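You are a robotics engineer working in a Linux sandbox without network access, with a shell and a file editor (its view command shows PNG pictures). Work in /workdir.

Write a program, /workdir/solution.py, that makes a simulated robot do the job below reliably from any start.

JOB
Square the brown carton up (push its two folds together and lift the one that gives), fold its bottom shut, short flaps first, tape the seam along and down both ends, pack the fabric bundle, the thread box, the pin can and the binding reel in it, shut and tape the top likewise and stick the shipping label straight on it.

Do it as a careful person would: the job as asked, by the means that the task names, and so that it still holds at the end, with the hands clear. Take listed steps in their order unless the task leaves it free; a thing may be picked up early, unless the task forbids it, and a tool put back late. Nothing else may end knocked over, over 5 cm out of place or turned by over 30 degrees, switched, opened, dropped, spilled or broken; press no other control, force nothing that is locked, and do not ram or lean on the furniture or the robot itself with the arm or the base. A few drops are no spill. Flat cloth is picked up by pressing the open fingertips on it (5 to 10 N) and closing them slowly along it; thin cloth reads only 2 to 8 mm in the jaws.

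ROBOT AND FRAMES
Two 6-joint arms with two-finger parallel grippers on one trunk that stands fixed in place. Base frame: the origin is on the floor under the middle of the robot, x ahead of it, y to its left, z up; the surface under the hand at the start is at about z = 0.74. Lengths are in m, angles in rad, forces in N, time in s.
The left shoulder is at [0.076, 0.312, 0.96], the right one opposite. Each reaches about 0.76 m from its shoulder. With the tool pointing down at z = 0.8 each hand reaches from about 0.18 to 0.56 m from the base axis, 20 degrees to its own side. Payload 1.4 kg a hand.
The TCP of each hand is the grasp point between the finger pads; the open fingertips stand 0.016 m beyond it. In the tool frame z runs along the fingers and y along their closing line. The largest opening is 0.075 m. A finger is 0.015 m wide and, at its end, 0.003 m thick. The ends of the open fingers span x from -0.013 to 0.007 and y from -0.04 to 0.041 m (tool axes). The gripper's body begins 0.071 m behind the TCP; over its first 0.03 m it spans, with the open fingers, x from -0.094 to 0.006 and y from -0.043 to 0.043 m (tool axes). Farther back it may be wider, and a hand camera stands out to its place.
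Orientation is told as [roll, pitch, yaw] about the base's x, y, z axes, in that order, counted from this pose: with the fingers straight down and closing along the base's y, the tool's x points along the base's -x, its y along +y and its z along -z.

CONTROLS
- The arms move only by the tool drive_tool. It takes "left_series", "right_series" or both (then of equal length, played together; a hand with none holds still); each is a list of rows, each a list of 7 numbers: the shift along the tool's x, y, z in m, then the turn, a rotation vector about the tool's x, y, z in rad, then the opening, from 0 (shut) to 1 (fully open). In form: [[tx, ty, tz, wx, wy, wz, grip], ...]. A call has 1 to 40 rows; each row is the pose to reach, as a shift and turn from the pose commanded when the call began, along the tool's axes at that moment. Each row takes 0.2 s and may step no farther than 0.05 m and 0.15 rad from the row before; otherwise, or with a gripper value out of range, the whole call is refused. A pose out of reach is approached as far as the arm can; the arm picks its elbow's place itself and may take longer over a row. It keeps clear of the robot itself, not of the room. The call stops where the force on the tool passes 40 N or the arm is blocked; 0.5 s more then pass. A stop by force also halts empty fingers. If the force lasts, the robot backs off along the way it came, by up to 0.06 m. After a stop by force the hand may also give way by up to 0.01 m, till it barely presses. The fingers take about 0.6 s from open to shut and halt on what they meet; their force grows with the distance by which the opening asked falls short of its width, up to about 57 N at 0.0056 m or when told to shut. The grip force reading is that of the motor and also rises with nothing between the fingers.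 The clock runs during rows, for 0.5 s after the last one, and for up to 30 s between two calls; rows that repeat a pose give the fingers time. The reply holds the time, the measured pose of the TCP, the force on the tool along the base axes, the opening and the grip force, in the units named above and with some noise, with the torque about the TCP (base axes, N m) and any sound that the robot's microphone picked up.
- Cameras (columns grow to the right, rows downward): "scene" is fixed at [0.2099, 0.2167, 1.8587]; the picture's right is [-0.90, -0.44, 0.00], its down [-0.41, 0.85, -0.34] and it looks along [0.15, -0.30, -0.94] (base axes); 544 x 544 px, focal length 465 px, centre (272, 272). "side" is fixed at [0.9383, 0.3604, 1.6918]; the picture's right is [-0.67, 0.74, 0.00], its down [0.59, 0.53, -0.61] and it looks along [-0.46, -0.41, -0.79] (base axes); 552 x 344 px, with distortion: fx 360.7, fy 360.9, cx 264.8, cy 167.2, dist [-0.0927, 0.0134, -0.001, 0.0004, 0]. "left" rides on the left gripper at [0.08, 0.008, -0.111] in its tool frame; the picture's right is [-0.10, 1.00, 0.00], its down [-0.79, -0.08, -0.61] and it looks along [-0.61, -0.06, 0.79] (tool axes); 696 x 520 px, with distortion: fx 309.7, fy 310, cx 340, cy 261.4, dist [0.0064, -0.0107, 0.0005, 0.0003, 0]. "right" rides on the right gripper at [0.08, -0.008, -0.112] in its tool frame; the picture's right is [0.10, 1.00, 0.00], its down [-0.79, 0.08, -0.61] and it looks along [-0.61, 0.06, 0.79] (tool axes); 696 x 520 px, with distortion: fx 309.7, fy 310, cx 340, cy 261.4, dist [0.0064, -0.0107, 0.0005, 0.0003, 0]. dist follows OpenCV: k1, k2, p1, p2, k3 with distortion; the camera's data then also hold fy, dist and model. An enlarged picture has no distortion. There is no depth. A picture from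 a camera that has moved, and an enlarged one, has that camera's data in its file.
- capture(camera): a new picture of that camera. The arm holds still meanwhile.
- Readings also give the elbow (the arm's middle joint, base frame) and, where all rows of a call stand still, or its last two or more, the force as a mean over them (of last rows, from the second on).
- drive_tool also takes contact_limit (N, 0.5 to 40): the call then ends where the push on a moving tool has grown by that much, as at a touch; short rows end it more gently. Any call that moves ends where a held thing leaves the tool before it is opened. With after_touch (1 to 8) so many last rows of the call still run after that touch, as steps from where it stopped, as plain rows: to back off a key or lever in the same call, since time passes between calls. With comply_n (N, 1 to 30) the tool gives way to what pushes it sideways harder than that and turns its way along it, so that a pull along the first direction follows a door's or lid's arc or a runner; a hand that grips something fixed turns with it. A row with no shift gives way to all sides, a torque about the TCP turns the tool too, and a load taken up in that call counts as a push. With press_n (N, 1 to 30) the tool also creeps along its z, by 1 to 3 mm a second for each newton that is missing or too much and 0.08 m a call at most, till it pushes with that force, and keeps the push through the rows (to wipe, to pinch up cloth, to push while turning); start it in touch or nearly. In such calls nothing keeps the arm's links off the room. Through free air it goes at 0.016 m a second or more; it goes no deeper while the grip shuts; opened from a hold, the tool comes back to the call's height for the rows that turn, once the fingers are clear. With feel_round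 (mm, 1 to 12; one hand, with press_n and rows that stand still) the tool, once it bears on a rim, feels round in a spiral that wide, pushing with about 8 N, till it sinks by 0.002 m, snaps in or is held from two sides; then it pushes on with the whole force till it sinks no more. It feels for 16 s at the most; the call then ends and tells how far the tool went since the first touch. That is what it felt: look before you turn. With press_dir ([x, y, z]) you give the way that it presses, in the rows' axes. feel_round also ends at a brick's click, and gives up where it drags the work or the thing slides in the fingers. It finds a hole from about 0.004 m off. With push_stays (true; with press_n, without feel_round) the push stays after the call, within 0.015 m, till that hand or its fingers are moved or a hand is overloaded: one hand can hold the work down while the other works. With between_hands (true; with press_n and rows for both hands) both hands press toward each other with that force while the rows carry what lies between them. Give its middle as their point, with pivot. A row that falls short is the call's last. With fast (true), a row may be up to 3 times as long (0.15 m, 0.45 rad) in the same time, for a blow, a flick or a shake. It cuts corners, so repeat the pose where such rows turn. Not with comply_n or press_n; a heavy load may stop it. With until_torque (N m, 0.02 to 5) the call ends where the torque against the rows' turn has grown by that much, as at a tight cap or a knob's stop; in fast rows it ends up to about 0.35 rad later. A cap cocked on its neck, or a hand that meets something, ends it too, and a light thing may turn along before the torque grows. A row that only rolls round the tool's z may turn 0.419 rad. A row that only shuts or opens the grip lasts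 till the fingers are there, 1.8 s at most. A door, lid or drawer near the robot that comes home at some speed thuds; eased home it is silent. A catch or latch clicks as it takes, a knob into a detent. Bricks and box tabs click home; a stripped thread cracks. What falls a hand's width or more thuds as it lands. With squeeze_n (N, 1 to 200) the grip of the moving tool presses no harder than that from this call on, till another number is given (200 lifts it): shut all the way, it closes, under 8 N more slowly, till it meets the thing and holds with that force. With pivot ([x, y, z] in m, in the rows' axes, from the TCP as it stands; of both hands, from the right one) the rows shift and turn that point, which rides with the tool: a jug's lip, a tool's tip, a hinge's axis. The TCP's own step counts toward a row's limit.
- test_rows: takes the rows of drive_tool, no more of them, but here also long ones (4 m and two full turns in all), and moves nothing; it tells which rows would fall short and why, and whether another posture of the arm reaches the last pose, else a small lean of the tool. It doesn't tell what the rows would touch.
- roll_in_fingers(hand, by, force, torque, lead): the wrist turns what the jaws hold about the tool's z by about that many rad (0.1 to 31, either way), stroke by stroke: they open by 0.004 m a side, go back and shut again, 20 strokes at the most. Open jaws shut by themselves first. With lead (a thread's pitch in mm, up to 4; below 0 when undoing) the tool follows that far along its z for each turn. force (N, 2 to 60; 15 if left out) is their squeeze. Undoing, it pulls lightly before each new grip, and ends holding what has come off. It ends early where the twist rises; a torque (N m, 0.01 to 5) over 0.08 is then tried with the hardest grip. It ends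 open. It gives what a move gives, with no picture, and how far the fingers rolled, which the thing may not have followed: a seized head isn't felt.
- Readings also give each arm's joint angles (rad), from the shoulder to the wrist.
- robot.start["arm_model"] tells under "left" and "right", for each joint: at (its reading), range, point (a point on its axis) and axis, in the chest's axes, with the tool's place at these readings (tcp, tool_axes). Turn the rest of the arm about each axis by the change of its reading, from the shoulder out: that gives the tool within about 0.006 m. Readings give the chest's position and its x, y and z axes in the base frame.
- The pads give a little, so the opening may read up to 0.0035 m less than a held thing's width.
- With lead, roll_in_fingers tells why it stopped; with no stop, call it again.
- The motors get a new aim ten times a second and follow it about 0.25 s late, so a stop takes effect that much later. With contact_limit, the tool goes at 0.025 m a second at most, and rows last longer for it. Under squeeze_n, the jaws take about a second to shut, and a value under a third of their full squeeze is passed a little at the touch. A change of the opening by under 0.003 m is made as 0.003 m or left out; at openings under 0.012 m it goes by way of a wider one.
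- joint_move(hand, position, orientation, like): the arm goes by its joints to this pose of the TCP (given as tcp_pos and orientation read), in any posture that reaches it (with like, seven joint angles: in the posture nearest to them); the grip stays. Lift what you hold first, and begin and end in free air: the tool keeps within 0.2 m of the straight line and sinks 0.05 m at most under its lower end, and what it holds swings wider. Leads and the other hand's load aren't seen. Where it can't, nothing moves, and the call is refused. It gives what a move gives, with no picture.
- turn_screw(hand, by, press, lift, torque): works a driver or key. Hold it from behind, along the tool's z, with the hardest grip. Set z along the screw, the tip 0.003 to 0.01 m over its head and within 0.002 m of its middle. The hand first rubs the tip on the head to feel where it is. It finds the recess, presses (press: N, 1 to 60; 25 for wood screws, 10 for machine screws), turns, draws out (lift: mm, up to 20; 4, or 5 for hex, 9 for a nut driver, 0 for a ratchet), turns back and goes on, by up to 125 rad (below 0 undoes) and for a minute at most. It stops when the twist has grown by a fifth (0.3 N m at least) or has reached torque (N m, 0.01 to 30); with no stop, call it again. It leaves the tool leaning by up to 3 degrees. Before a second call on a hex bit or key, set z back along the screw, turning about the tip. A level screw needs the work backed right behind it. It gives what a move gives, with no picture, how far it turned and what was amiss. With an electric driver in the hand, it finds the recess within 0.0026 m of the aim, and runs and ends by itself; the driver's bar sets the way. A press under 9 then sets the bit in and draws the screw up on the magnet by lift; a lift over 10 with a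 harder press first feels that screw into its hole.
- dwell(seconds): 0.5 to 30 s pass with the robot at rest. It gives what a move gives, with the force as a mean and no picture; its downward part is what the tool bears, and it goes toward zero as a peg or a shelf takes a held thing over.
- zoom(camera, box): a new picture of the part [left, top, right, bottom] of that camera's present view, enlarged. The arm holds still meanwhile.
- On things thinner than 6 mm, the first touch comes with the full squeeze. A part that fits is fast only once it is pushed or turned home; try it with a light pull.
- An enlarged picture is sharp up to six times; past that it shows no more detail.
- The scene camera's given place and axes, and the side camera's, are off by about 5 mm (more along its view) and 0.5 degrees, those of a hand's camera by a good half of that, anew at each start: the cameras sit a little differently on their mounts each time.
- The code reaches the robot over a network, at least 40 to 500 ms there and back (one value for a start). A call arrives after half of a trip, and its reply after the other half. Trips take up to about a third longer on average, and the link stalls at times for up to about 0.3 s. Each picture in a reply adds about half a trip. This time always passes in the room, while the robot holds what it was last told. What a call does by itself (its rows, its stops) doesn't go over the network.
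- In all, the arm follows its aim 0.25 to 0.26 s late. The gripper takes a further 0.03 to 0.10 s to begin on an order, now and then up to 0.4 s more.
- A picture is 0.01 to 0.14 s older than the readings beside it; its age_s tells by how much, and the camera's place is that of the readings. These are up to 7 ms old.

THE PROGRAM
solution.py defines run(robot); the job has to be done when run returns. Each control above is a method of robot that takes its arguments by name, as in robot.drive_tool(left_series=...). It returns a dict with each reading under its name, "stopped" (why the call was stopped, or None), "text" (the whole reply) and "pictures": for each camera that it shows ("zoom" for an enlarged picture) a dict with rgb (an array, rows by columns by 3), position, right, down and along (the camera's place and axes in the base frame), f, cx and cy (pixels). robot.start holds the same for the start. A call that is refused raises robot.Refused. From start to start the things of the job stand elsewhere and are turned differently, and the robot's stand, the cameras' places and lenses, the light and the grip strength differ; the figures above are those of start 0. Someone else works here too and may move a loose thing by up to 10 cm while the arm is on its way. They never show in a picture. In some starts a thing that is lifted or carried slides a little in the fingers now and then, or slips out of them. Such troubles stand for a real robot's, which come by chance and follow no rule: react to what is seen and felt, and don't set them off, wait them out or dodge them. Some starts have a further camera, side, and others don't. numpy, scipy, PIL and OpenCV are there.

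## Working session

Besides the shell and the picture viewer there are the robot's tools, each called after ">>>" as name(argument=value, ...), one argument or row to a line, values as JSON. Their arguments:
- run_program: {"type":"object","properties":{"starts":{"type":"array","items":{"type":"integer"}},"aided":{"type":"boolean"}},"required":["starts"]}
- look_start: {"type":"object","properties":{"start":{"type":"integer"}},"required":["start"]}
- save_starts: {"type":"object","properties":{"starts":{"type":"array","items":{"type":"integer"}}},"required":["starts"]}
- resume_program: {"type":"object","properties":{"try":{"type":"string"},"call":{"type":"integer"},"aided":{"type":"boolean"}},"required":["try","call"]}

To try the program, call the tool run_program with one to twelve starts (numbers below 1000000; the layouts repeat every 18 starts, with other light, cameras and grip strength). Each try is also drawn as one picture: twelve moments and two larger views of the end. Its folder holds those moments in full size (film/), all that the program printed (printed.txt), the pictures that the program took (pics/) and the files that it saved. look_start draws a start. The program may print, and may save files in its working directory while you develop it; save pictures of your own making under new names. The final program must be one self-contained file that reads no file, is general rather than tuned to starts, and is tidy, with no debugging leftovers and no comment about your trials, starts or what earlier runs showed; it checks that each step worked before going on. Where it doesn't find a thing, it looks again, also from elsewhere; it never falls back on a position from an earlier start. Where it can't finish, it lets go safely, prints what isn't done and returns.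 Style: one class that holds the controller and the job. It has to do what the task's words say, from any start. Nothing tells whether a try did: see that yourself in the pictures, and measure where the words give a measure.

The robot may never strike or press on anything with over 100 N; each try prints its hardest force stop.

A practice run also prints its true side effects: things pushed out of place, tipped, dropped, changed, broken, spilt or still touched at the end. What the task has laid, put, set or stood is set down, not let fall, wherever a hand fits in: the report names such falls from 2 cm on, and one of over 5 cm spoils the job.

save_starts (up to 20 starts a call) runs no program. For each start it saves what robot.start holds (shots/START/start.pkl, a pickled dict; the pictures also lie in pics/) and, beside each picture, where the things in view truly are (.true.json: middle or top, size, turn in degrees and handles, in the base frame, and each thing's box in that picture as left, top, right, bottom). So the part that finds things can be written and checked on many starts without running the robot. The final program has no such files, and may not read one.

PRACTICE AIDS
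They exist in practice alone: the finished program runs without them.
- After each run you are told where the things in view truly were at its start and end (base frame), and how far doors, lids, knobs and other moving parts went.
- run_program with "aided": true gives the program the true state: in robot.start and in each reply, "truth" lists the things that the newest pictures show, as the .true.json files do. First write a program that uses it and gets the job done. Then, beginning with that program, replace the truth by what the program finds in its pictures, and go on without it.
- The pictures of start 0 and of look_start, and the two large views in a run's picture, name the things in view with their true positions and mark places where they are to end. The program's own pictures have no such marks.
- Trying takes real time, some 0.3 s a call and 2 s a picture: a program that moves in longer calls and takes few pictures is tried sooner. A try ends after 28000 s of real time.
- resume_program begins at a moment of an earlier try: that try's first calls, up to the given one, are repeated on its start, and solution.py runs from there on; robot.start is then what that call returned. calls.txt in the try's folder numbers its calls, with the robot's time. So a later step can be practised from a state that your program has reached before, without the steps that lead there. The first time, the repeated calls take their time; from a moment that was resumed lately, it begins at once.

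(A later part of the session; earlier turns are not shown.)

>>> run_program(
  starts=[206,207,212,213,214,215,216,217,218,219,220,221],
)

```text
start 206: the program ran to its end; ended at 1126 s after 515 calls; force stops 0; side effects: none; picture: runs/094_start206/film.png
truly, at the start (base frame, m): brown carton middle [0.552, 0.139, 0.742], turned -111.0 degrees; fabric bundle middle [0.411, 0.405, 0.756], turned 69.0 degrees; brown carton inside top [0.516, 0.153, 0.821], turned -111.0 degrees; thread box middle [0.508, 0.41, 0.755], turned -86.0 degrees; pin can middle [0.408, -0.163, 0.753], turned 148.0 degrees; binding reel middle [0.402, -0.258, 0.757], turned -123.0 degrees; shipping label middle [0.597, 0.444, 0.815], turned -77.0 degrees; brown carton right bottom flap middle [0.412, 0.001, 0.744], turned to -0.0 degrees (shut 90.0, open 0.0); brown carton back bottom flap middle [0.417, 0.024, 0.751], turned to 0.0 degrees (shut 90.0, open 0.0); brown carton back wall middle [0.495, -0.006, 0.751], turned to 178.0 degrees (shut 90.0, open 0.0); brown carton front bottom flap middle [0.474, 0.169, 0.742], turned to 0.0 degrees (shut 90.0, open 0.0); brown carton back top flap middle [0.573, -0.036, 0.751], turned to 0.0 degrees (shut 90.0, open 0.0); brown carton left bottom flap middle [0.486, 0.19, 0.748], turned to 0.0 degrees (shut 90.0, open 0.0); brown carton left wall middle [0.56, 0.161, 0.748], turned to 2.0 degrees (shut 90.0, open 0.0); brown carton front top flap middle [0.629, 0.109, 0.742], turned to 0.0 degrees (shut 90.0, open 0.0); brown carton left top flap middle [0.634, 0.132, 0.748], turned to 0.0 degrees (shut 90.0, open 0.0)
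truly, at the end (base frame, m): brown carton middle [0.538, 0.009, 0.785], turned -66.0 degrees; fabric bundle middle [0.485, 0.028, 0.763], turned -68.0 degrees; brown carton inside top [0.465, -0.023, 0.748], turned -66.0 degrees; thread box middle [0.424, 0.005, 0.762], turned 115.0 degrees; pin can middle [0.526, -0.065, 0.76], turned 125.0 degrees; binding reel middle [0.467, -0.072, 0.764], turned -133.0 degrees; shipping label middle [0.428, -0.032, 0.831], turned -156.0 degrees; red tape gun middle [0.465, -0.446, 0.769], turned -100.0 degrees
truly, parts that move: brown carton right bottom flap turns from 90 (shut) to 0 (open) degrees: -0 at the start, -0 to 144.2 on the way, 89.8 at the end; brown carton back bottom flap turns from 90 (shut) to 0 (open) degrees: 0 at the start, -8.5 to 90.3 on the way, 90 at the end; brown carton back wall turns from 90 (shut) to 0 (open) degrees: 178 at the start, 45 to 178 on the way, 90.5 at the end; brown carton front bottom flap turns from 90 (shut) to 0 (open) degrees: 0 at the start, -4.9 to 90.3 on the way, 90 at the end; brown carton back top flap turns from 90 (shut) to 0 (open) degrees: 0 at the start, -6 to 90.3 on the way, 90.2 at the end; brown carton left bottom flap turns from 90 (shut) to 0 (open) degrees: 0 at the start, -0.1 to 145.7 on the way, 89.7 at the end; brown carton left wall turns from 90 (shut) to 0 (open) degrees: 2 at the start, 2 to 135 on the way, 89.5 at the end; brown carton front top flap turns from 90 (shut) to 0 (open) degrees: 0 at the start, -13.1 to 90.3 on the way, 90.2 at the end
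Trying again, as a thing has slipped out of the jaws.
Trying again, as a thing has slipped out of the jaws.

start 207: the program ran to its end; ended at 833 s after 374 calls; force stops 0; side effects: none; picture: runs/094_start207/film.png
truly, at the start (base frame, m): brown carton middle [0.456, 0.074, 0.742], turned -90.0 degrees; fabric bundle middle [0.356, 0.353, 0.756], turned -99.0 degrees; brown carton inside top [0.418, 0.074, 0.821], turned -90.0 degrees; thread box middle [0.44, 0.332, 0.755], turned 73.0 degrees; pin can middle [0.33, -0.262, 0.753], turned -1.0 degrees; binding reel middle [0.333, -0.344, 0.757], turned -143.0 degrees; shipping label middle [0.543, 0.277, 0.815], turned -90.0 degrees; brown carton back bottom flap middle [0.374, -0.082, 0.751], turned to 0.0 degrees (shut 90.0, open 0.0); brown carton front bottom flap middle [0.373, 0.074, 0.742], turned to 0.0 degrees (shut 90.0, open 0.0); brown carton back wall middle [0.457, -0.082, 0.751], turned to 178.0 degrees (shut 90.0, open 0.0); brown carton left bottom flap middle [0.376, 0.097, 0.748], turned to 0.0 degrees (shut 90.0, open 0.0); brown carton left wall middle [0.456, 0.098, 0.748], turned to 2.0 degrees (shut 90.0, open 0.0); brown carton back top flap middle [0.54, -0.081, 0.751], turned to 0.0 degrees (shut 90.0, open 0.0); label feeder middle [0.569, 0.277, 0.777], turned -90.0 degrees; brown carton left top flap middle [0.535, 0.098, 0.748], turned to 0.0 degrees (shut 90.0, open 0.0); brown carton front top flap middle [0.539, 0.075, 0.742], turned to 0.0 degrees (shut 90.0, open 0.0)
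truly, at the end (base frame, m): brown carton middle [0.545, -0.006, 0.785], turned -83.0 degrees; fabric bundle middle [0.5, 0.026, 0.764], turned 98.0 degrees; brown carton inside top [0.466, -0.016, 0.748], turned -83.0 degrees; thread box middle [0.441, 0.016, 0.762], turned -82.0 degrees; pin can middle [0.548, -0.537, 0.753], turned -1.0 degrees; binding reel middle [0.333, -0.344, 0.757], turned -143.0 degrees; shipping label middle [0.543, 0.277, 0.815], turned -90.0 degrees; red tape gun middle [0.445, -0.49, 0.769], turned 41.0 degrees
truly, parts that move: brown carton back bottom flap turns from 90 (shut) to 0 (open) degrees: 0 at the start, -7.3 to 90.3 on the way, 90.2 at the end; brown carton front bottom flap turns from 90 (shut) to 0 (open) degrees: 0 at the start, -3.4 to 90.3 on the way, 90.2 at the end; brown carton back wall turns from 90 (shut) to 0 (open) degrees: 178 at the start, 45 to 178 on the way, 92.5 at the end; brown carton left bottom flap turns from 90 (shut) to 0 (open) degrees: 0 at the start, 0 to 145.7 on the way, 89.9 at the end; brown carton left wall turns from 90 (shut) to 0 (open) degrees: 2 at the start, 2 to 135 on the way, 87.5 at the end; brown carton back top flap turns from 90 (shut) to 0 (open) degrees: 0 at the start, -0.3 to 3.2 on the way, 0.4 at the end; brown carton left top flap turns from 90 (shut) to 0 (open) degrees: 0 at the start, -1.5 to 0.1 on the way, -1.4 at the end; brown carton front top flap turns from 90 (shut) to 0 (open) degrees: 0 at the start, -14.6 to 2.6 on the way, -3.2 at the end
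Trying again, as a pose is out of reach of the right hand.
Trying again, as a pose is out of reach of the right hand.
Trying again, as a pose is out of reach of the right hand.
Stopped, as a pose is out of reach of the right hand. Still to do: pack it, shut its top, tape its top, stick the label on.

start 212: the program ran to its end; ended at 1083 s after 498 calls; force stops 0; side effects: none; picture: runs/094_start212/film.png
truly, at the start (base frame, m): brown carton middle [0.516, 0.067, 0.742], turned -67.0 degrees; fabric bundle middle [0.509, 0.45, 0.756], turned 23.0 degrees; brown carton inside top [0.481, 0.053, 0.821], turned -67.0 degrees; thread box middle [0.574, 0.257, 0.755], turned -94.0 degrees; pin can middle [0.399, -0.131, 0.753], turned 34.0 degrees; binding reel middle [0.38, -0.292, 0.757], turned -103.0 degrees; shipping label middle [0.696, 0.252, 0.815], turned -69.0 degrees; brown carton left bottom flap middle [0.433, 0.059, 0.748], turned to 0.0 degrees (shut 90.0, open 0.0); brown carton left wall middle [0.507, 0.089, 0.748], turned to 2.0 degrees (shut 90.0, open 0.0); brown carton front bottom flap middle [0.439, 0.035, 0.742], turned to 0.0 degrees (shut 90.0, open 0.0); brown carton left top flap middle [0.58, 0.12, 0.748], turned to 0.0 degrees (shut 90.0, open 0.0); brown carton back bottom flap middle [0.499, -0.109, 0.751], turned to 0.0 degrees (shut 90.0, open 0.0); brown carton front top flap middle [0.593, 0.099, 0.742], turned to 0.0 degrees (shut 90.0, open 0.0); brown carton right bottom flap middle [0.511, -0.129, 0.744], turned to -0.0 degrees (shut 90.0, open 0.0); brown carton back wall middle [0.576, -0.077, 0.751], turned to 178.0 degrees (shut 90.0, open 0.0); label feeder middle [0.72, 0.262, 0.777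], turned -69.0 degrees
truly, at the end (base frame, m): brown carton middle [0.529, 0.015, 0.785], turned -67.0 degrees; fabric bundle middle [0.479, 0.036, 0.763], turned -69.0 degrees; brown carton inside top [0.456, -0.016, 0.748], turned -67.0 degrees; thread box middle [0.423, 0.011, 0.762], turned 114.0 degrees; pin can middle [0.517, -0.053, 0.76], turned -34.0 degrees; binding reel middle [0.455, -0.063, 0.764], turned 6.0 degrees; shipping label middle [0.419, -0.027, 0.831], turned -157.0 degrees; red tape gun middle [0.454, -0.451, 0.769], turned -98.0 degrees
truly, parts that move: brown carton left bottom flap turns from 90 (shut) to 0 (open) degrees: 0 at the start, 0 to 143.5 on the way, 89.7 at the end; brown carton left wall turns from 90 (shut) to 0 (open) degrees: 2 at the start, 2 to 135 on the way, 89.7 at the end; brown carton front bottom flap turns from 90 (shut) to 0 (open) degrees: 0 at the start, -3.6 to 90.3 on the way, 90 at the end; brown carton left top flap turns from 90 (shut) to 0 (open) degrees: 0 at the start, -1.4 to 123.6 on the way, 89.9 at the end; brown carton back bottom flap turns from 90 (shut) to 0 (open) degrees: 0 at the start, -7.4 to 90.3 on the way, 90 at the end; brown carton front top flap turns from 90 (shut) to 0 (open) degrees: 0 at the start, -13.6 to 90.3 on the way, 90.2 at the end; brown carton right bottom flap turns from 90 (shut) to 0 (open) degrees: -0 at the start, -0.2 to 144.6 on the way, 89.7 at the end; brown carton back wall turns from 90 (shut) to 0 (open) degrees: 178 at the start, 45 to 178 on the way, 90.3 at the end
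Trying again, as the fabric bundle has moved.

start 213: the program ran to its end; ended at 757 s after 321 calls; force stops 0; side effects: none; picture: runs/094_start213/film.png
truly, at the start (base frame, m): brown carton middle [0.459, -0.006, 0.742], turned -102.0 degrees; fabric bundle middle [0.628, 0.018, 0.756], turned 80.0 degrees; brown carton inside top [0.422, 0.002, 0.821], turned -102.0 degrees; thread box middle [0.497, 0.188, 0.755], turned -108.0 degrees; pin can middle [0.3, -0.307, 0.753], turned -102.0 degrees; binding reel middle [0.244, -0.455, 0.757], turned 177.0 degrees; shipping label middle [0.587, 0.174, 0.815], turned -102.0 degrees; brown carton back bottom flap middle [0.345, -0.141, 0.751], turned to 0.0 degrees (shut 90.0, open 0.0); brown carton back wall middle [0.427, -0.158, 0.751], turned to 178.0 degrees (shut 90.0, open 0.0); brown carton back top flap middle [0.508, -0.175, 0.751], turned to 0.0 degrees (shut 90.0, open 0.0); brown carton front bottom flap middle [0.378, 0.012, 0.742], turned to 0.0 degrees (shut 90.0, open 0.0); red tape gun middle [0.508, -0.398, 0.769], turned -2.0 degrees; brown carton left bottom flap middle [0.386, 0.034, 0.748], turned to 0.0 degrees (shut 90.0, open 0.0); brown carton left wall middle [0.464, 0.018, 0.748], turned to 2.0 degrees (shut 90.0, open 0.0); brown carton front top flap middle [0.541, -0.023, 0.742], turned to 0.0 degrees (shut 90.0, open 0.0); brown carton left top flap middle [0.542, 0.001, 0.748], turned to 0.0 degrees (shut 90.0, open 0.0)
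truly, at the end (base frame, m): brown carton middle [0.546, -0.059, 0.785], turned -85.0 degrees; fabric bundle middle [0.47, 0.417, 0.756], turned -119.0 degrees; brown carton inside top [0.466, -0.066, 0.748], turned -85.0 degrees; thread box middle [0.502, 0.291, 0.755], turned -95.0 degrees; pin can middle [0.3, -0.307, 0.753], turned -102.0 degrees; binding reel middle [0.244, -0.455, 0.757], turned 177.0 degrees; shipping label middle [0.587, 0.174, 0.815], turned -102.0 degrees; red tape gun middle [0.329, -0.52, 0.769], turned -108.0 degrees
truly, parts that move: brown carton back bottom flap turns from 90 (shut) to 0 (open) degrees: 0 at the start, -8 to 90.3 on the way, 90.2 at the end; brown carton back wall turns from 90 (shut) to 0 (open) degrees: 178 at the start, 45 to 178 on the way, 91.6 at the end; brown carton back top flap turns from 90 (shut) to 0 (open) degrees: 0 at the start, -0.2 to 1.7 on the way, 1.2 at the end; brown carton front bottom flap turns from 90 (shut) to 0 (open) degrees: 0 at the start, -7.1 to 90.3 on the way, 90.2 at the end; brown carton left bottom flap turns from 90 (shut) to 0 (open) degrees: 0 at the start, -0.5 to 143.4 on the way, 89.9 at the end; brown carton left wall turns from 90 (shut) to 0 (open) degrees: 2 at the start, 2 to 135 on the way, 88.4 at the end; brown carton front top flap turns from 90 (shut) to 0 (open) degrees: 0 at the start, -14.7 to 2.1 on the way, -3.6 at the end; brown carton left top flap turns from 90 (shut) to 0 (open) degrees: 0 at the start, -2 to 0.1 on the way, -1.5 at the end
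Trying again, as the fabric bundle has moved.
Trying again, as the fabric bundle has moved.
Trying again, as the fabric bundle has moved.
Stopped, as the fabric bundle has moved. Still to do: pack it, shut its top, tape its top, stick the label on.

start 214: the program ran to its end; ended at 1078 s after 467 calls; force stops 0; side effects: none; picture: runs/094_start214/film.png
truly, at the start (base frame, m): brown carton middle [0.484, 0.08, 0.742], turned -98.0 degrees; fabric bundle middle [0.419, 0.29, 0.756], turned -94.0 degrees; brown carton inside top [0.447, 0.085, 0.821], turned -98.0 degrees; thread box middle [0.508, 0.275, 0.755], turned -104.0 degrees; pin can middle [0.347, -0.233, 0.753], turned -98.0 degrees; binding reel middle [0.34, -0.339, 0.757], turned -108.0 degrees; shipping label middle [0.599, 0.268, 0.815], turned -98.0 degrees; brown carton back bottom flap middle [0.38, -0.063, 0.751], turned to 0.0 degrees (shut 90.0, open 0.0); brown carton back wall middle [0.462, -0.075, 0.751], turned to 178.0 degrees (shut 90.0, open 0.0); brown carton front bottom flap middle [0.401, 0.091, 0.742], turned to 0.0 degrees (shut 90.0, open 0.0); brown carton left bottom flap middle [0.408, 0.114, 0.748], turned to 0.0 degrees (shut 90.0, open 0.0); brown carton left wall middle [0.487, 0.103, 0.748], turned to 2.0 degrees (shut 90.0, open 0.0); brown carton back top flap middle [0.545, -0.086, 0.751], turned to 0.0 degrees (shut 90.0, open 0.0); brown carton front top flap middle [0.566, 0.068, 0.742], turned to 0.0 degrees (shut 90.0, open 0.0); brown carton left top flap middle [0.566, 0.092, 0.748], turned to 0.0 degrees (shut 90.0, open 0.0); red tape gun middle [0.56, -0.308, 0.769], turned 2.0 degrees
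truly, at the end (base frame, m): brown carton middle [0.52, 0.003, 0.785], turned -66.0 degrees; fabric bundle middle [0.467, 0.02, 0.763], turned 114.0 degrees; brown carton inside top [0.447, -0.029, 0.748], turned -66.0 degrees; thread box middle [0.404, -0.004, 0.762], turned 114.0 degrees; pin can middle [0.512, -0.064, 0.76], turned 105.0 degrees; binding reel middle [0.452, -0.077, 0.764], turned 6.0 degrees; shipping label middle [0.41, -0.036, 0.831], turned -157.0 degrees; red tape gun middle [0.397, -0.454, 0.769], turned -120.0 degrees
truly, parts that move: brown carton back bottom flap turns from 90 (shut) to 0 (open) degrees: 0 at the start, -7 to 90.3 on the way, 90 at the end; brown carton back wall turns from 90 (shut) to 0 (open) degrees: 178 at the start, 45 to 178 on the way, 90.3 at the end; brown carton front bottom flap turns from 90 (shut) to 0 (open) degrees: 0 at the start, -3.8 to 90.3 on the way, 90 at the end; brown carton left bottom flap turns from 90 (shut) to 0 (open) degrees: 0 at the start, 0 to 145.9 on the way, 89.7 at the end; brown carton left wall turns from 90 (shut) to 0 (open) degrees: 2 at the start, 2 to 135 on the way, 89.7 at the end; brown carton back top flap turns from 90 (shut) to 0 (open) degrees: 0 at the start, -6.3 to 90.3 on the way, 90.2 at the end; brown carton front top flap turns from 90 (shut) to 0 (open) degrees: 0 at the start, -14.2 to 90.3 on the way, 90.2 at the end; brown carton left top flap turns from 90 (shut) to 0 (open) degrees: 0 at the start, -1.3 to 123.6 on the way, 89.9 at the end
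Trying again, as the fabric bundle has moved.

start 215: the program ran to its end; ended at 1148 s after 477 calls; force stops 0; side effects: none; picture: runs/094_start215/film.png
truly, at the start (base frame, m): brown carton middle [0.473, 0.062, 0.742], turned -107.0 degrees; fabric bundle middle [0.392, 0.315, 0.756], turned -156.0 degrees; brown carton inside top [0.437, 0.073, 0.821], turned -107.0 degrees; thread box middle [0.502, 0.271, 0.755], turned -95.0 degrees; pin can middle [0.314, -0.215, 0.753], turned -69.0 degrees; binding reel middle [0.297, -0.307, 0.757], turned -115.0 degrees; shipping label middle [0.596, 0.237, 0.815], turned -97.0 degrees; brown carton back bottom flap middle [0.347, -0.062, 0.751], turned to 0.0 degrees (shut 90.0, open 0.0); brown carton back wall middle [0.426, -0.087, 0.751], turned to 178.0 degrees (shut 90.0, open 0.0); brown carton left bottom flap middle [0.404, 0.108, 0.748], turned to 0.0 degrees (shut 90.0, open 0.0); brown carton front bottom flap middle [0.393, 0.087, 0.742], turned to 0.0 degrees (shut 90.0, open 0.0); brown carton left wall middle [0.48, 0.085, 0.748], turned to 2.0 degrees (shut 90.0, open 0.0); brown carton back top flap middle [0.506, -0.111, 0.751], turned to 0.0 degrees (shut 90.0, open 0.0); brown carton left top flap middle [0.556, 0.061, 0.748], turned to 0.0 degrees (shut 90.0, open 0.0); label feeder middle [0.622, 0.233, 0.777], turned -97.0 degrees; brown carton front top flap middle [0.552, 0.037, 0.742], turned to 0.0 degrees (shut 90.0, open 0.0)
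truly, at the end (base frame, m): brown carton middle [0.534, -0.012, 0.785], turned -67.0 degrees; fabric bundle middle [0.476, 0.004, 0.763], turned 112.0 degrees; brown carton inside top [0.461, -0.044, 0.748], turned -67.0 degrees; thread box middle [0.417, -0.013, 0.762], turned 111.0 degrees; pin can middle [0.523, -0.084, 0.76], turned -87.0 degrees; binding reel middle [0.463, -0.095, 0.764], turned -3.0 degrees; shipping label middle [0.422, -0.051, 0.831], turned -157.0 degrees; red tape gun middle [0.354, -0.457, 0.769], turned -111.0 degrees
truly, parts that move: brown carton back bottom flap turns from 90 (shut) to 0 (open) degrees: 0 at the start, -7.5 to 90.3 on the way, 90 at the end; brown carton back wall turns from 90 (shut) to 0 (open) degrees: 178 at the start, 45 to 178 on the way, 90.3 at the end; brown carton left bottom flap turns from 90 (shut) to 0 (open) degrees: 0 at the start, 0 to 145.5 on the way, 89.7 at the end; brown carton front bottom flap turns from 90 (shut) to 0 (open) degrees: 0 at the start, -3.6 to 90.3 on the way, 90 at the end; brown carton left wall turns from 90 (shut) to 0 (open) degrees: 2 at the start, 2 to 135 on the way, 89.7 at the end; brown carton back top flap turns from 90 (shut) to 0 (open) degrees: 0 at the start, -7.6 to 90.3 on the way, 90.2 at the end; brown carton left top flap turns from 90 (shut) to 0 (open) degrees: 0 at the start, -1.3 to 123.6 on the way, 89.9 at the end; brown carton front top flap turns from 90 (shut) to 0 (open) degrees: 0 at the start, -13.9 to 90.3 on the way, 90.2 at the end
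Trying again, as a pose is out of reach of the right hand.

start 216: the program ran to its end; ended at 695 s after 341 calls; force stops 0; side effects: none; picture: runs/094_start216/film.png
truly, at the start (base frame, m): brown carton middle [0.461, 0.054, 0.742], turned -98.0 degrees; fabric bundle middle [0.379, 0.241, 0.756], turned -48.0 degrees; brown carton inside top [0.424, 0.059, 0.821], turned -98.0 degrees; thread box middle [0.493, 0.341, 0.755], turned -98.0 degrees; pin can middle [0.317, -0.277, 0.753], turned -61.0 degrees; binding reel middle [0.306, -0.437, 0.757], turned 66.0 degrees; shipping label middle [0.575, 0.243, 0.815], turned -98.0 degrees; brown carton back bottom flap middle [0.358, -0.09, 0.751], turned to 0.0 degrees (shut 90.0, open 0.0); brown carton back wall middle [0.441, -0.1, 0.751], turned to 178.0 degrees (shut 90.0, open 0.0); brown carton front bottom flap middle [0.378, 0.065, 0.742], turned to 0.0 degrees (shut 90.0, open 0.0); brown carton left bottom flap middle [0.385, 0.088, 0.748], turned to 0.0 degrees (shut 90.0, open 0.0); brown carton back top flap middle [0.523, -0.111, 0.751], turned to 0.0 degrees (shut 90.0, open 0.0); brown carton left wall middle [0.464, 0.078, 0.748], turned to 2.0 degrees (shut 90.0, open 0.0); brown carton front top flap middle [0.544, 0.043, 0.742], turned to 0.0 degrees (shut 90.0, open 0.0); brown carton left top flap middle [0.543, 0.067, 0.748], turned to 0.0 degrees (shut 90.0, open 0.0); red tape gun middle [0.54, -0.334, 0.769], turned 2.0 degrees
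truly, at the end (base frame, m): brown carton middle [0.41, -0.103, 0.862], turned -40.0 degrees; fabric bundle middle [0.568, 0.43, 0.756], turned 120.0 degrees; brown carton inside top [0.461, -0.041, 0.9], turned -40.0 degrees; thread box middle [0.493, 0.341, 0.755], turned -98.0 degrees; pin can middle [0.317, -0.277, 0.753], turned -61.0 degrees; binding reel middle [0.306, -0.437, 0.757], turned 66.0 degrees; shipping label middle [0.575, 0.243, 0.815], turned -98.0 degrees
truly, parts that move: brown carton back bottom flap turns from 90 (shut) to 0 (open) degrees: 0 at the start, -7.7 to 90.3 on the way, 90.3 at the end; brown carton back wall turns from 90 (shut) to 0 (open) degrees: 178 at the start, 45 to 178 on the way, 92.5 at the end; brown carton front bottom flap turns from 90 (shut) to 0 (open) degrees: 0 at the start, -3.5 to 90.3 on the way, 90.3 at the end; brown carton left bottom flap turns from 90 (shut) to 0 (open) degrees: 0 at the start, 0 to 146 on the way, 90 at the end; brown carton back top flap turns from 90 (shut) to 0 (open) degrees: 0 at the start, -0.2 to 2.5 on the way, 0.9 at the end; brown carton left wall turns from 90 (shut) to 0 (open) degrees: 2 at the start, 2 to 135 on the way, 87.5 at the end; brown carton front top flap turns from 90 (shut) to 0 (open) degrees: 0 at the start, -3.3 to 2.2 on the way, 1.3 at the end; brown carton left top flap turns from 90 (shut) to 0 (open) degrees: 0 at the start, -1.2 to 0.1 on the way, -1.2 at the end
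Trying again, as a thing has slipped out of the jaws.
Trying again, as the tape gun is nowhere to be seen.
Trying again, as the tape gun is nowhere to be seen.
Stopped, as the tape gun is nowhere to be seen. Still to do: tape its bottom, pack it, shut its top, tape its top, stick the label on.

start 217: the program ran to its end; ended at 1023 s after 486 calls; force stops 0; side effects: none; picture: runs/094_start217/film.png
truly, at the start (base frame, m): brown carton middle [0.429, 0.179, 0.742], turned -57.0 degrees; fabric bundle middle [0.265, 0.421, 0.756], turned -73.0 degrees; brown carton inside top [0.397, 0.158, 0.821], turned -57.0 degrees; thread box middle [0.398, 0.448, 0.755], turned -110.0 degrees; pin can middle [0.427, -0.296, 0.753], turned -135.0 degrees; binding reel middle [0.397, -0.185, 0.757], turned 115.0 degrees; shipping label middle [0.538, 0.452, 0.815], turned -113.0 degrees; brown carton front bottom flap middle [0.359, 0.134, 0.742], turned to 0.0 degrees (shut 90.0, open 0.0); brown carton left bottom flap middle [0.349, 0.156, 0.748], turned to 0.0 degrees (shut 90.0, open 0.0); brown carton back bottom flap middle [0.443, 0.003, 0.751], turned to 0.0 degrees (shut 90.0, open 0.0); brown carton right bottom flap middle [0.459, -0.015, 0.744], turned to -0.0 degrees (shut 90.0, open 0.0); brown carton left wall middle [0.416, 0.199, 0.748], turned to 2.0 degrees (shut 90.0, open 0.0); brown carton back wall middle [0.513, 0.048, 0.751], turned to 178.0 degrees (shut 90.0, open 0.0); brown carton left top flap middle [0.483, 0.242, 0.748], turned to 0.0 degrees (shut 90.0, open 0.0); brown carton front top flap middle [0.499, 0.224, 0.742], turned to 0.0 degrees (shut 90.0, open 0.0); brown carton back top flap middle [0.583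, 0.093, 0.751], turned to 0.0 degrees (shut 90.0, open 0.0)
truly, at the end (base frame, m): brown carton middle [0.531, 0.004, 0.785], turned -66.0 degrees; fabric bundle middle [0.473, 0.019, 0.763], turned 112.0 degrees; brown carton inside top [0.458, -0.028, 0.748], turned -66.0 degrees; thread box middle [0.413, 0.002, 0.762], turned 112.0 degrees; pin can middle [0.52, -0.066, 0.76], turned -114.0 degrees; binding reel middle [0.46, -0.075, 0.764], turned -164.0 degrees; shipping label middle [0.424, -0.043, 0.831], turned -156.0 degrees; red tape gun middle [0.505, -0.458, 0.769], turned -111.0 degrees
truly, parts that move: brown carton front bottom flap turns from 90 (shut) to 0 (open) degrees: 0 at the start, -1.5 to 90.3 on the way, 90 at the end; brown carton left bottom flap turns from 90 (shut) to 0 (open) degrees: 0 at the start, -0.2 to 144.4 on the way, 89.7 at the end; brown carton back bottom flap turns from 90 (shut) to 0 (open) degrees: 0 at the start, -7.5 to 90.3 on the way, 90 at the end; brown carton right bottom flap turns from 90 (shut) to 0 (open) degrees: -0 at the start, -0.2 to 140.6 on the way, 89.9 at the end; brown carton left wall turns from 90 (shut) to 0 (open) degrees: 2 at the start, 2 to 135 on the way, 89.8 at the end; brown carton back wall turns from 90 (shut) to 0 (open) degrees: 178 at the start, 45 to 178 on the way, 90.2 at the end; brown carton left top flap turns from 90 (shut) to 0 (open) degrees: 0 at the start, -1.1 to 123.6 on the way, 89.9 at the end; brown carton front top flap turns from 90 (shut) to 0 (open) degrees: 0 at the start, -13.9 to 90.3 on the way, 90.2 at the end
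Trying again, as the pin can has moved.

start 218: the program ran to its end; ended at 1213 s after 491 calls; force stops 0; side effects: none; picture: runs/094_start218/film.png
truly, at the start (base frame, m): brown carton middle [0.49, 0.083, 0.742], turned -75.0 degrees; fabric bundle middle [0.476, 0.303, 0.756], turned 105.0 degrees; brown carton inside top [0.454, 0.073, 0.821], turned -75.0 degrees; thread box middle [0.567, 0.275, 0.755], turned -106.0 degrees; pin can middle [0.441, -0.234, 0.753], turned -104.0 degrees; binding reel middle [0.41, -0.359, 0.757], turned -60.0 degrees; shipping label middle [0.65, 0.255, 0.815], turned -96.0 degrees; brown carton back bottom flap middle [0.451, -0.09, 0.751], turned to 0.0 degrees (shut 90.0, open 0.0); brown carton left bottom flap middle [0.408, 0.085, 0.748], turned to 0.0 degrees (shut 90.0, open 0.0); brown carton right bottom flap middle [0.461, -0.111, 0.744], turned to -0.0 degrees (shut 90.0, open 0.0); brown carton front bottom flap middle [0.41, 0.061, 0.742], turned to 0.0 degrees (shut 90.0, open 0.0); brown carton left wall middle [0.484, 0.106, 0.748], turned to 2.0 degrees (shut 90.0, open 0.0); brown carton back wall middle [0.532, -0.068, 0.751], turned to 178.0 degrees (shut 90.0, open 0.0); brown carton left top flap middle [0.561, 0.127, 0.748], turned to 0.0 degrees (shut 90.0, open 0.0); brown carton front top flap middle [0.571, 0.105, 0.742], turned to 0.0 degrees (shut 90.0, open 0.0); brown carton back top flap middle [0.612, -0.046, 0.751], turned to 0.0 degrees (shut 90.0, open 0.0)
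truly, at the end (base frame, m): brown carton middle [0.522, -0.004, 0.785], turned -67.0 degrees; fabric bundle middle [0.469, 0.015, 0.763], turned -66.0 degrees; brown carton inside top [0.449, -0.035, 0.748], turned -67.0 degrees; thread box middle [0.412, -0.007, 0.762], turned 115.0 degrees; binding reel middle [0.451, -0.085, 0.764], turned 53.0 degrees; shipping label middle [0.412, -0.046, 0.831], turned -157.0 degrees; red tape gun middle [0.483, -0.475, 0.769], turned -110.0 degrees
truly, parts that move: brown carton back bottom flap turns from 90 (shut) to 0 (open) degrees: 0 at the start, -6.9 to 90.3 on the way, 90 at the end; brown carton left bottom flap turns from 90 (shut) to 0 (open) degrees: 0 at the start, -0.4 to 134.4 on the way, 89.7 at the end; brown carton right bottom flap turns from 90 (shut) to 0 (open) degrees: -0 at the start, -0.1 to 142.6 on the way, 89.8 at the end; brown carton front bottom flap turns from 90 (shut) to 0 (open) degrees: 0 at the start, -5 to 90.3 on the way, 90 at the end; brown carton left wall turns from 90 (shut) to 0 (open) degrees: 2 at the start, 2 to 135 on the way, 89.7 at the end; brown carton back wall turns from 90 (shut) to 0 (open) degrees: 178 at the start, 45 to 178 on the way, 90.3 at the end; brown carton left top flap turns from 90 (shut) to 0 (open) degrees: 0 at the start, -1.3 to 121 on the way, 89.9 at the end; brown carton front top flap turns from 90 (shut) to 0 (open) degrees: 0 at the start, -14.6 to 90.3 on the way, 90.2 at the end

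start 219: the program ran to its end; ended at 1078 s after 481 calls; force stops 0; side effects: none; picture: runs/094_start219/film.png
truly, at the start (base frame, m): brown carton middle [0.545, -0.106, 0.742], turned -126.0 degrees; fabric bundle middle [0.432, 0.191, 0.756], turned -159.0 degrees; brown carton inside top [0.514, -0.084, 0.821], turned -126.0 degrees; thread box middle [0.42, 0.054, 0.755], turned -120.0 degrees; pin can middle [0.344, -0.315, 0.753], turned -68.0 degrees; binding reel middle [0.292, -0.455, 0.757], turned 132.0 degrees; shipping label middle [0.659, 0.099, 0.815], turned -133.0 degrees; brown carton right bottom flap middle [0.375, -0.204, 0.744], turned to -0.0 degrees (shut 90.0, open 0.0); brown carton back bottom flap middle [0.386, -0.183, 0.751], turned to 0.0 degrees (shut 90.0, open 0.0); brown carton right wall middle [0.439, -0.251, 0.744], turned to 2.0 degrees (shut 90.0, open 0.0); brown carton back wall middle [0.453, -0.232, 0.751], turned to 178.0 degrees (shut 90.0, open 0.0); brown carton back top flap middle [0.52, -0.281, 0.751], turned to 0.0 degrees (shut 90.0, open 0.0); brown carton front bottom flap middle [0.477, -0.057, 0.742], turned to 0.0 degrees (shut 90.0, open 0.0); brown carton left bottom flap middle [0.494, -0.04, 0.748], turned to 0.0 degrees (shut 90.0, open 0.0); brown carton left wall middle [0.558, -0.087, 0.748], turned to 2.0 degrees (shut 90.0, open 0.0); red tape gun middle [0.508, -0.516, 0.769], turned 3.0 degrees
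truly, at the end (base frame, m): brown carton middle [0.535, -0.031, 0.785], turned -67.0 degrees; fabric bundle middle [0.482, -0.016, 0.763], turned 112.0 degrees; brown carton inside top [0.462, -0.062, 0.748], turned -67.0 degrees; thread box middle [0.426, -0.038, 0.762], turned 113.0 degrees; pin can middle [0.525, -0.104, 0.76], turned -58.0 degrees; binding reel middle [0.462, -0.114, 0.764], turned -176.0 degrees; shipping label middle [0.424, -0.07, 0.831], turned -157.0 degrees; red tape gun middle [0.361, -0.533, 0.769], turned -129.0 degrees
truly, parts that move: brown carton right bottom flap turns from 90 (shut) to 0 (open) degrees: -0 at the start, -0 to 90 on the way, 89.9 at the end; brown carton back bottom flap turns from 90 (shut) to 0 (open) degrees: 0 at the start, -7.6 to 90.3 on the way, 90 at the end; brown carton right wall turns from 90 (shut) to 0 (open) degrees: 2 at the start, 2 to 135 on the way, 89.7 at the end; brown carton back wall turns from 90 (shut) to 0 (open) degrees: 178 at the start, 45 to 178 on the way, 90.3 at the end; brown carton back top flap turns from 90 (shut) to 0 (open) degrees: 0 at the start, -6.9 to 90.3 on the way, 90.2 at the end; brown carton front bottom flap turns from 90 (shut) to 0 (open) degrees: 0 at the start, -6.1 to 90.3 on the way, 90 at the end; brown carton left bottom flap turns from 90 (shut) to 0 (open) degrees: 0 at the start, 0 to 143.6 on the way, 89.7 at the end; brown carton left wall turns from 90 (shut) to 0 (open) degrees: 2 at the start, 2 to 135 on the way, 89.7 at the end

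start 220: the program ran to its end; ended at 1196 s after 476 calls; force stops 0; side effects: none; picture: runs/094_start220/film.png
truly, at the start (base frame, m): brown carton middle [0.449, 0.078, 0.742], turned -89.0 degrees; fabric bundle middle [0.431, 0.345, 0.756], turned -139.0 degrees; brown carton inside top [0.411, 0.078, 0.821], turned -89.0 degrees; thread box middle [0.568, 0.265, 0.755], turned -95.0 degrees; pin can middle [0.378, -0.235, 0.753], turned -85.0 degrees; binding reel middle [0.378, -0.338, 0.757], turned -12.0 degrees; shipping label middle [0.672, 0.247, 0.815], turned -115.0 degrees; brown carton back bottom flap middle [0.368, -0.079, 0.751], turned to 0.0 degrees (shut 90.0, open 0.0); brown carton front bottom flap middle [0.366, 0.077, 0.742], turned to 0.0 degrees (shut 90.0, open 0.0); brown carton back wall middle [0.451, -0.077, 0.751], turned to 178.0 degrees (shut 90.0, open 0.0); brown carton left bottom flap middle [0.369, 0.101, 0.748], turned to 0.0 degrees (shut 90.0, open 0.0); brown carton left wall middle [0.449, 0.102, 0.748], turned to 2.0 degrees (shut 90.0, open 0.0); brown carton back top flap middle [0.534, -0.076, 0.751], turned to 0.0 degrees (shut 90.0, open 0.0); brown carton front top flap middle [0.532, 0.08, 0.742], turned to 0.0 degrees (shut 90.0, open 0.0); brown carton left top flap middle [0.528, 0.103, 0.748], turned to 0.0 degrees (shut 90.0, open 0.0)
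truly, at the end (base frame, m): brown carton middle [0.536, 0.01, 0.785], turned -66.0 degrees; fabric bundle middle [0.485, 0.027, 0.763], turned 111.0 degrees; brown carton inside top [0.463, -0.022, 0.748], turned -66.0 degrees; thread box middle [0.426, 0.005, 0.762], turned 112.0 degrees; pin can middle [0.526, -0.059, 0.76], turned 119.0 degrees; binding reel middle [0.465, -0.073, 0.764], turned 100.0 degrees; shipping label middle [0.427, -0.03, 0.831], turned -155.0 degrees; red tape gun middle [0.45, -0.447, 0.769], turned -120.0 degrees
truly, parts that move: brown carton back bottom flap turns from 90 (shut) to 0 (open) degrees: 0 at the start, -7.1 to 90.3 on the way, 90 at the end; brown carton front bottom flap turns from 90 (shut) to 0 (open) degrees: 0 at the start, -5.6 to 90.3 on the way, 90 at the end; brown carton back wall turns from 90 (shut) to 0 (open) degrees: 178 at the start, 45 to 178 on the way, 90.3 at the end; brown carton left bottom flap turns from 90 (shut) to 0 (open) degrees: 0 at the start, 0 to 142.3 on the way, 89.7 at the end; brown carton left wall turns from 90 (shut) to 0 (open) degrees: 2 at the start, 2 to 135 on the way, 89.7 at the end; brown carton back top flap turns from 90 (shut) to 0 (open) degrees: 0 at the start, -5.8 to 90.3 on the way, 90.2 at the end; brown carton front top flap turns from 90 (shut) to 0 (open) degrees: 0 at the start, -14.1 to 90.3 on the way, 90.2 at the end; brown carton left top flap turns from 90 (shut) to 0 (open) degrees: 0 at the start, -1.2 to 123.6 on the way, 89.9 at the end
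Trying again, as a thing has slipped out of the jaws.

start 221: the program ran to its end; ended at 1003 s after 473 calls; force stops 0; side effects: none; picture: runs/094_start221/film.png
truly, at the start (base frame, m): brown carton middle [0.499, 0.164, 0.742], turned -90.0 degrees; fabric bundle middle [0.415, 0.359, 0.756], turned 75.0 degrees; brown carton inside top [0.462, 0.164, 0.821], turned -90.0 degrees; thread box middle [0.518, 0.42, 0.755], turned -93.0 degrees; pin can middle [0.438, -0.167, 0.753], turned -144.0 degrees; binding reel middle [0.44, -0.312, 0.757], turned 58.0 degrees; shipping label middle [0.635, 0.4, 0.815], turned -76.0 degrees; brown carton left bottom flap middle [0.42, 0.187, 0.748], turned to 0.0 degrees (shut 90.0, open 0.0); brown carton front bottom flap middle [0.416, 0.164, 0.742], turned to 0.0 degrees (shut 90.0, open 0.0); brown carton left wall middle [0.499, 0.188, 0.748], turned to 2.0 degrees (shut 90.0, open 0.0); brown carton left top flap middle [0.578, 0.188, 0.748], turned to 0.0 degrees (shut 90.0, open 0.0); brown carton front top flap middle [0.583, 0.165, 0.742], turned to 0.0 degrees (shut 90.0, open 0.0); label feeder middle [0.661, 0.406, 0.777], turned -76.0 degrees; brown carton back bottom flap middle [0.417, 0.008, 0.751], turned to 0.0 degrees (shut 90.0, open 0.0); brown carton back wall middle [0.5, 0.008, 0.751], turned to 178.0 degrees (shut 90.0, open 0.0); brown carton right bottom flap middle [0.421, -0.016, 0.744], turned to -0.0 degrees (shut 90.0, open 0.0)
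truly, at the end (base frame, m): brown carton middle [0.524, 0.006, 0.785], turned -70.0 degrees; fabric bundle middle [0.473, 0.027, 0.763], turned -72.0 degrees; brown carton inside top [0.449, -0.021, 0.748], turned -70.0 degrees; thread box middle [0.414, 0.008, 0.762], turned 110.0 degrees; pin can middle [0.507, -0.066, 0.76], turned -172.0 degrees; shipping label middle [0.414, -0.029, 0.831], turned -161.0 degrees
truly, parts that move: brown carton left bottom flap turns from 90 (shut) to 0 (open) degrees: 0 at the start, 0 to 146.4 on the way, 89.7 at the end; brown carton front bottom flap turns from 90 (shut) to 0 (open) degrees: 0 at the start, -1.5 to 90.3 on the way, 90 at the end; brown carton left wall turns from 90 (shut) to 0 (open) degrees: 2 at the start, 2 to 135 on the way, 89.5 at the end; brown carton left top flap turns from 90 (shut) to 0 (open) degrees: 0 at the start, -1.3 to 123.6 on the way, 89.9 at the end; brown carton front top flap turns from 90 (shut) to 0 (open) degrees: 0 at the start, -15 to 90.3 on the way, 90.2 at the end; brown carton back bottom flap turns from 90 (shut) to 0 (open) degrees: 0 at the start, -7.4 to 90.3 on the way, 90 at the end; brown carton back wall turns from 90 (shut) to 0 (open) degrees: 178 at the start, 45 to 178 on the way, 90.5 at the end; brown carton right bottom flap turns from 90 (shut) to 0 (open) degrees: -0 at the start, -0.2 to 145 on the way, 89.7 at the end
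```

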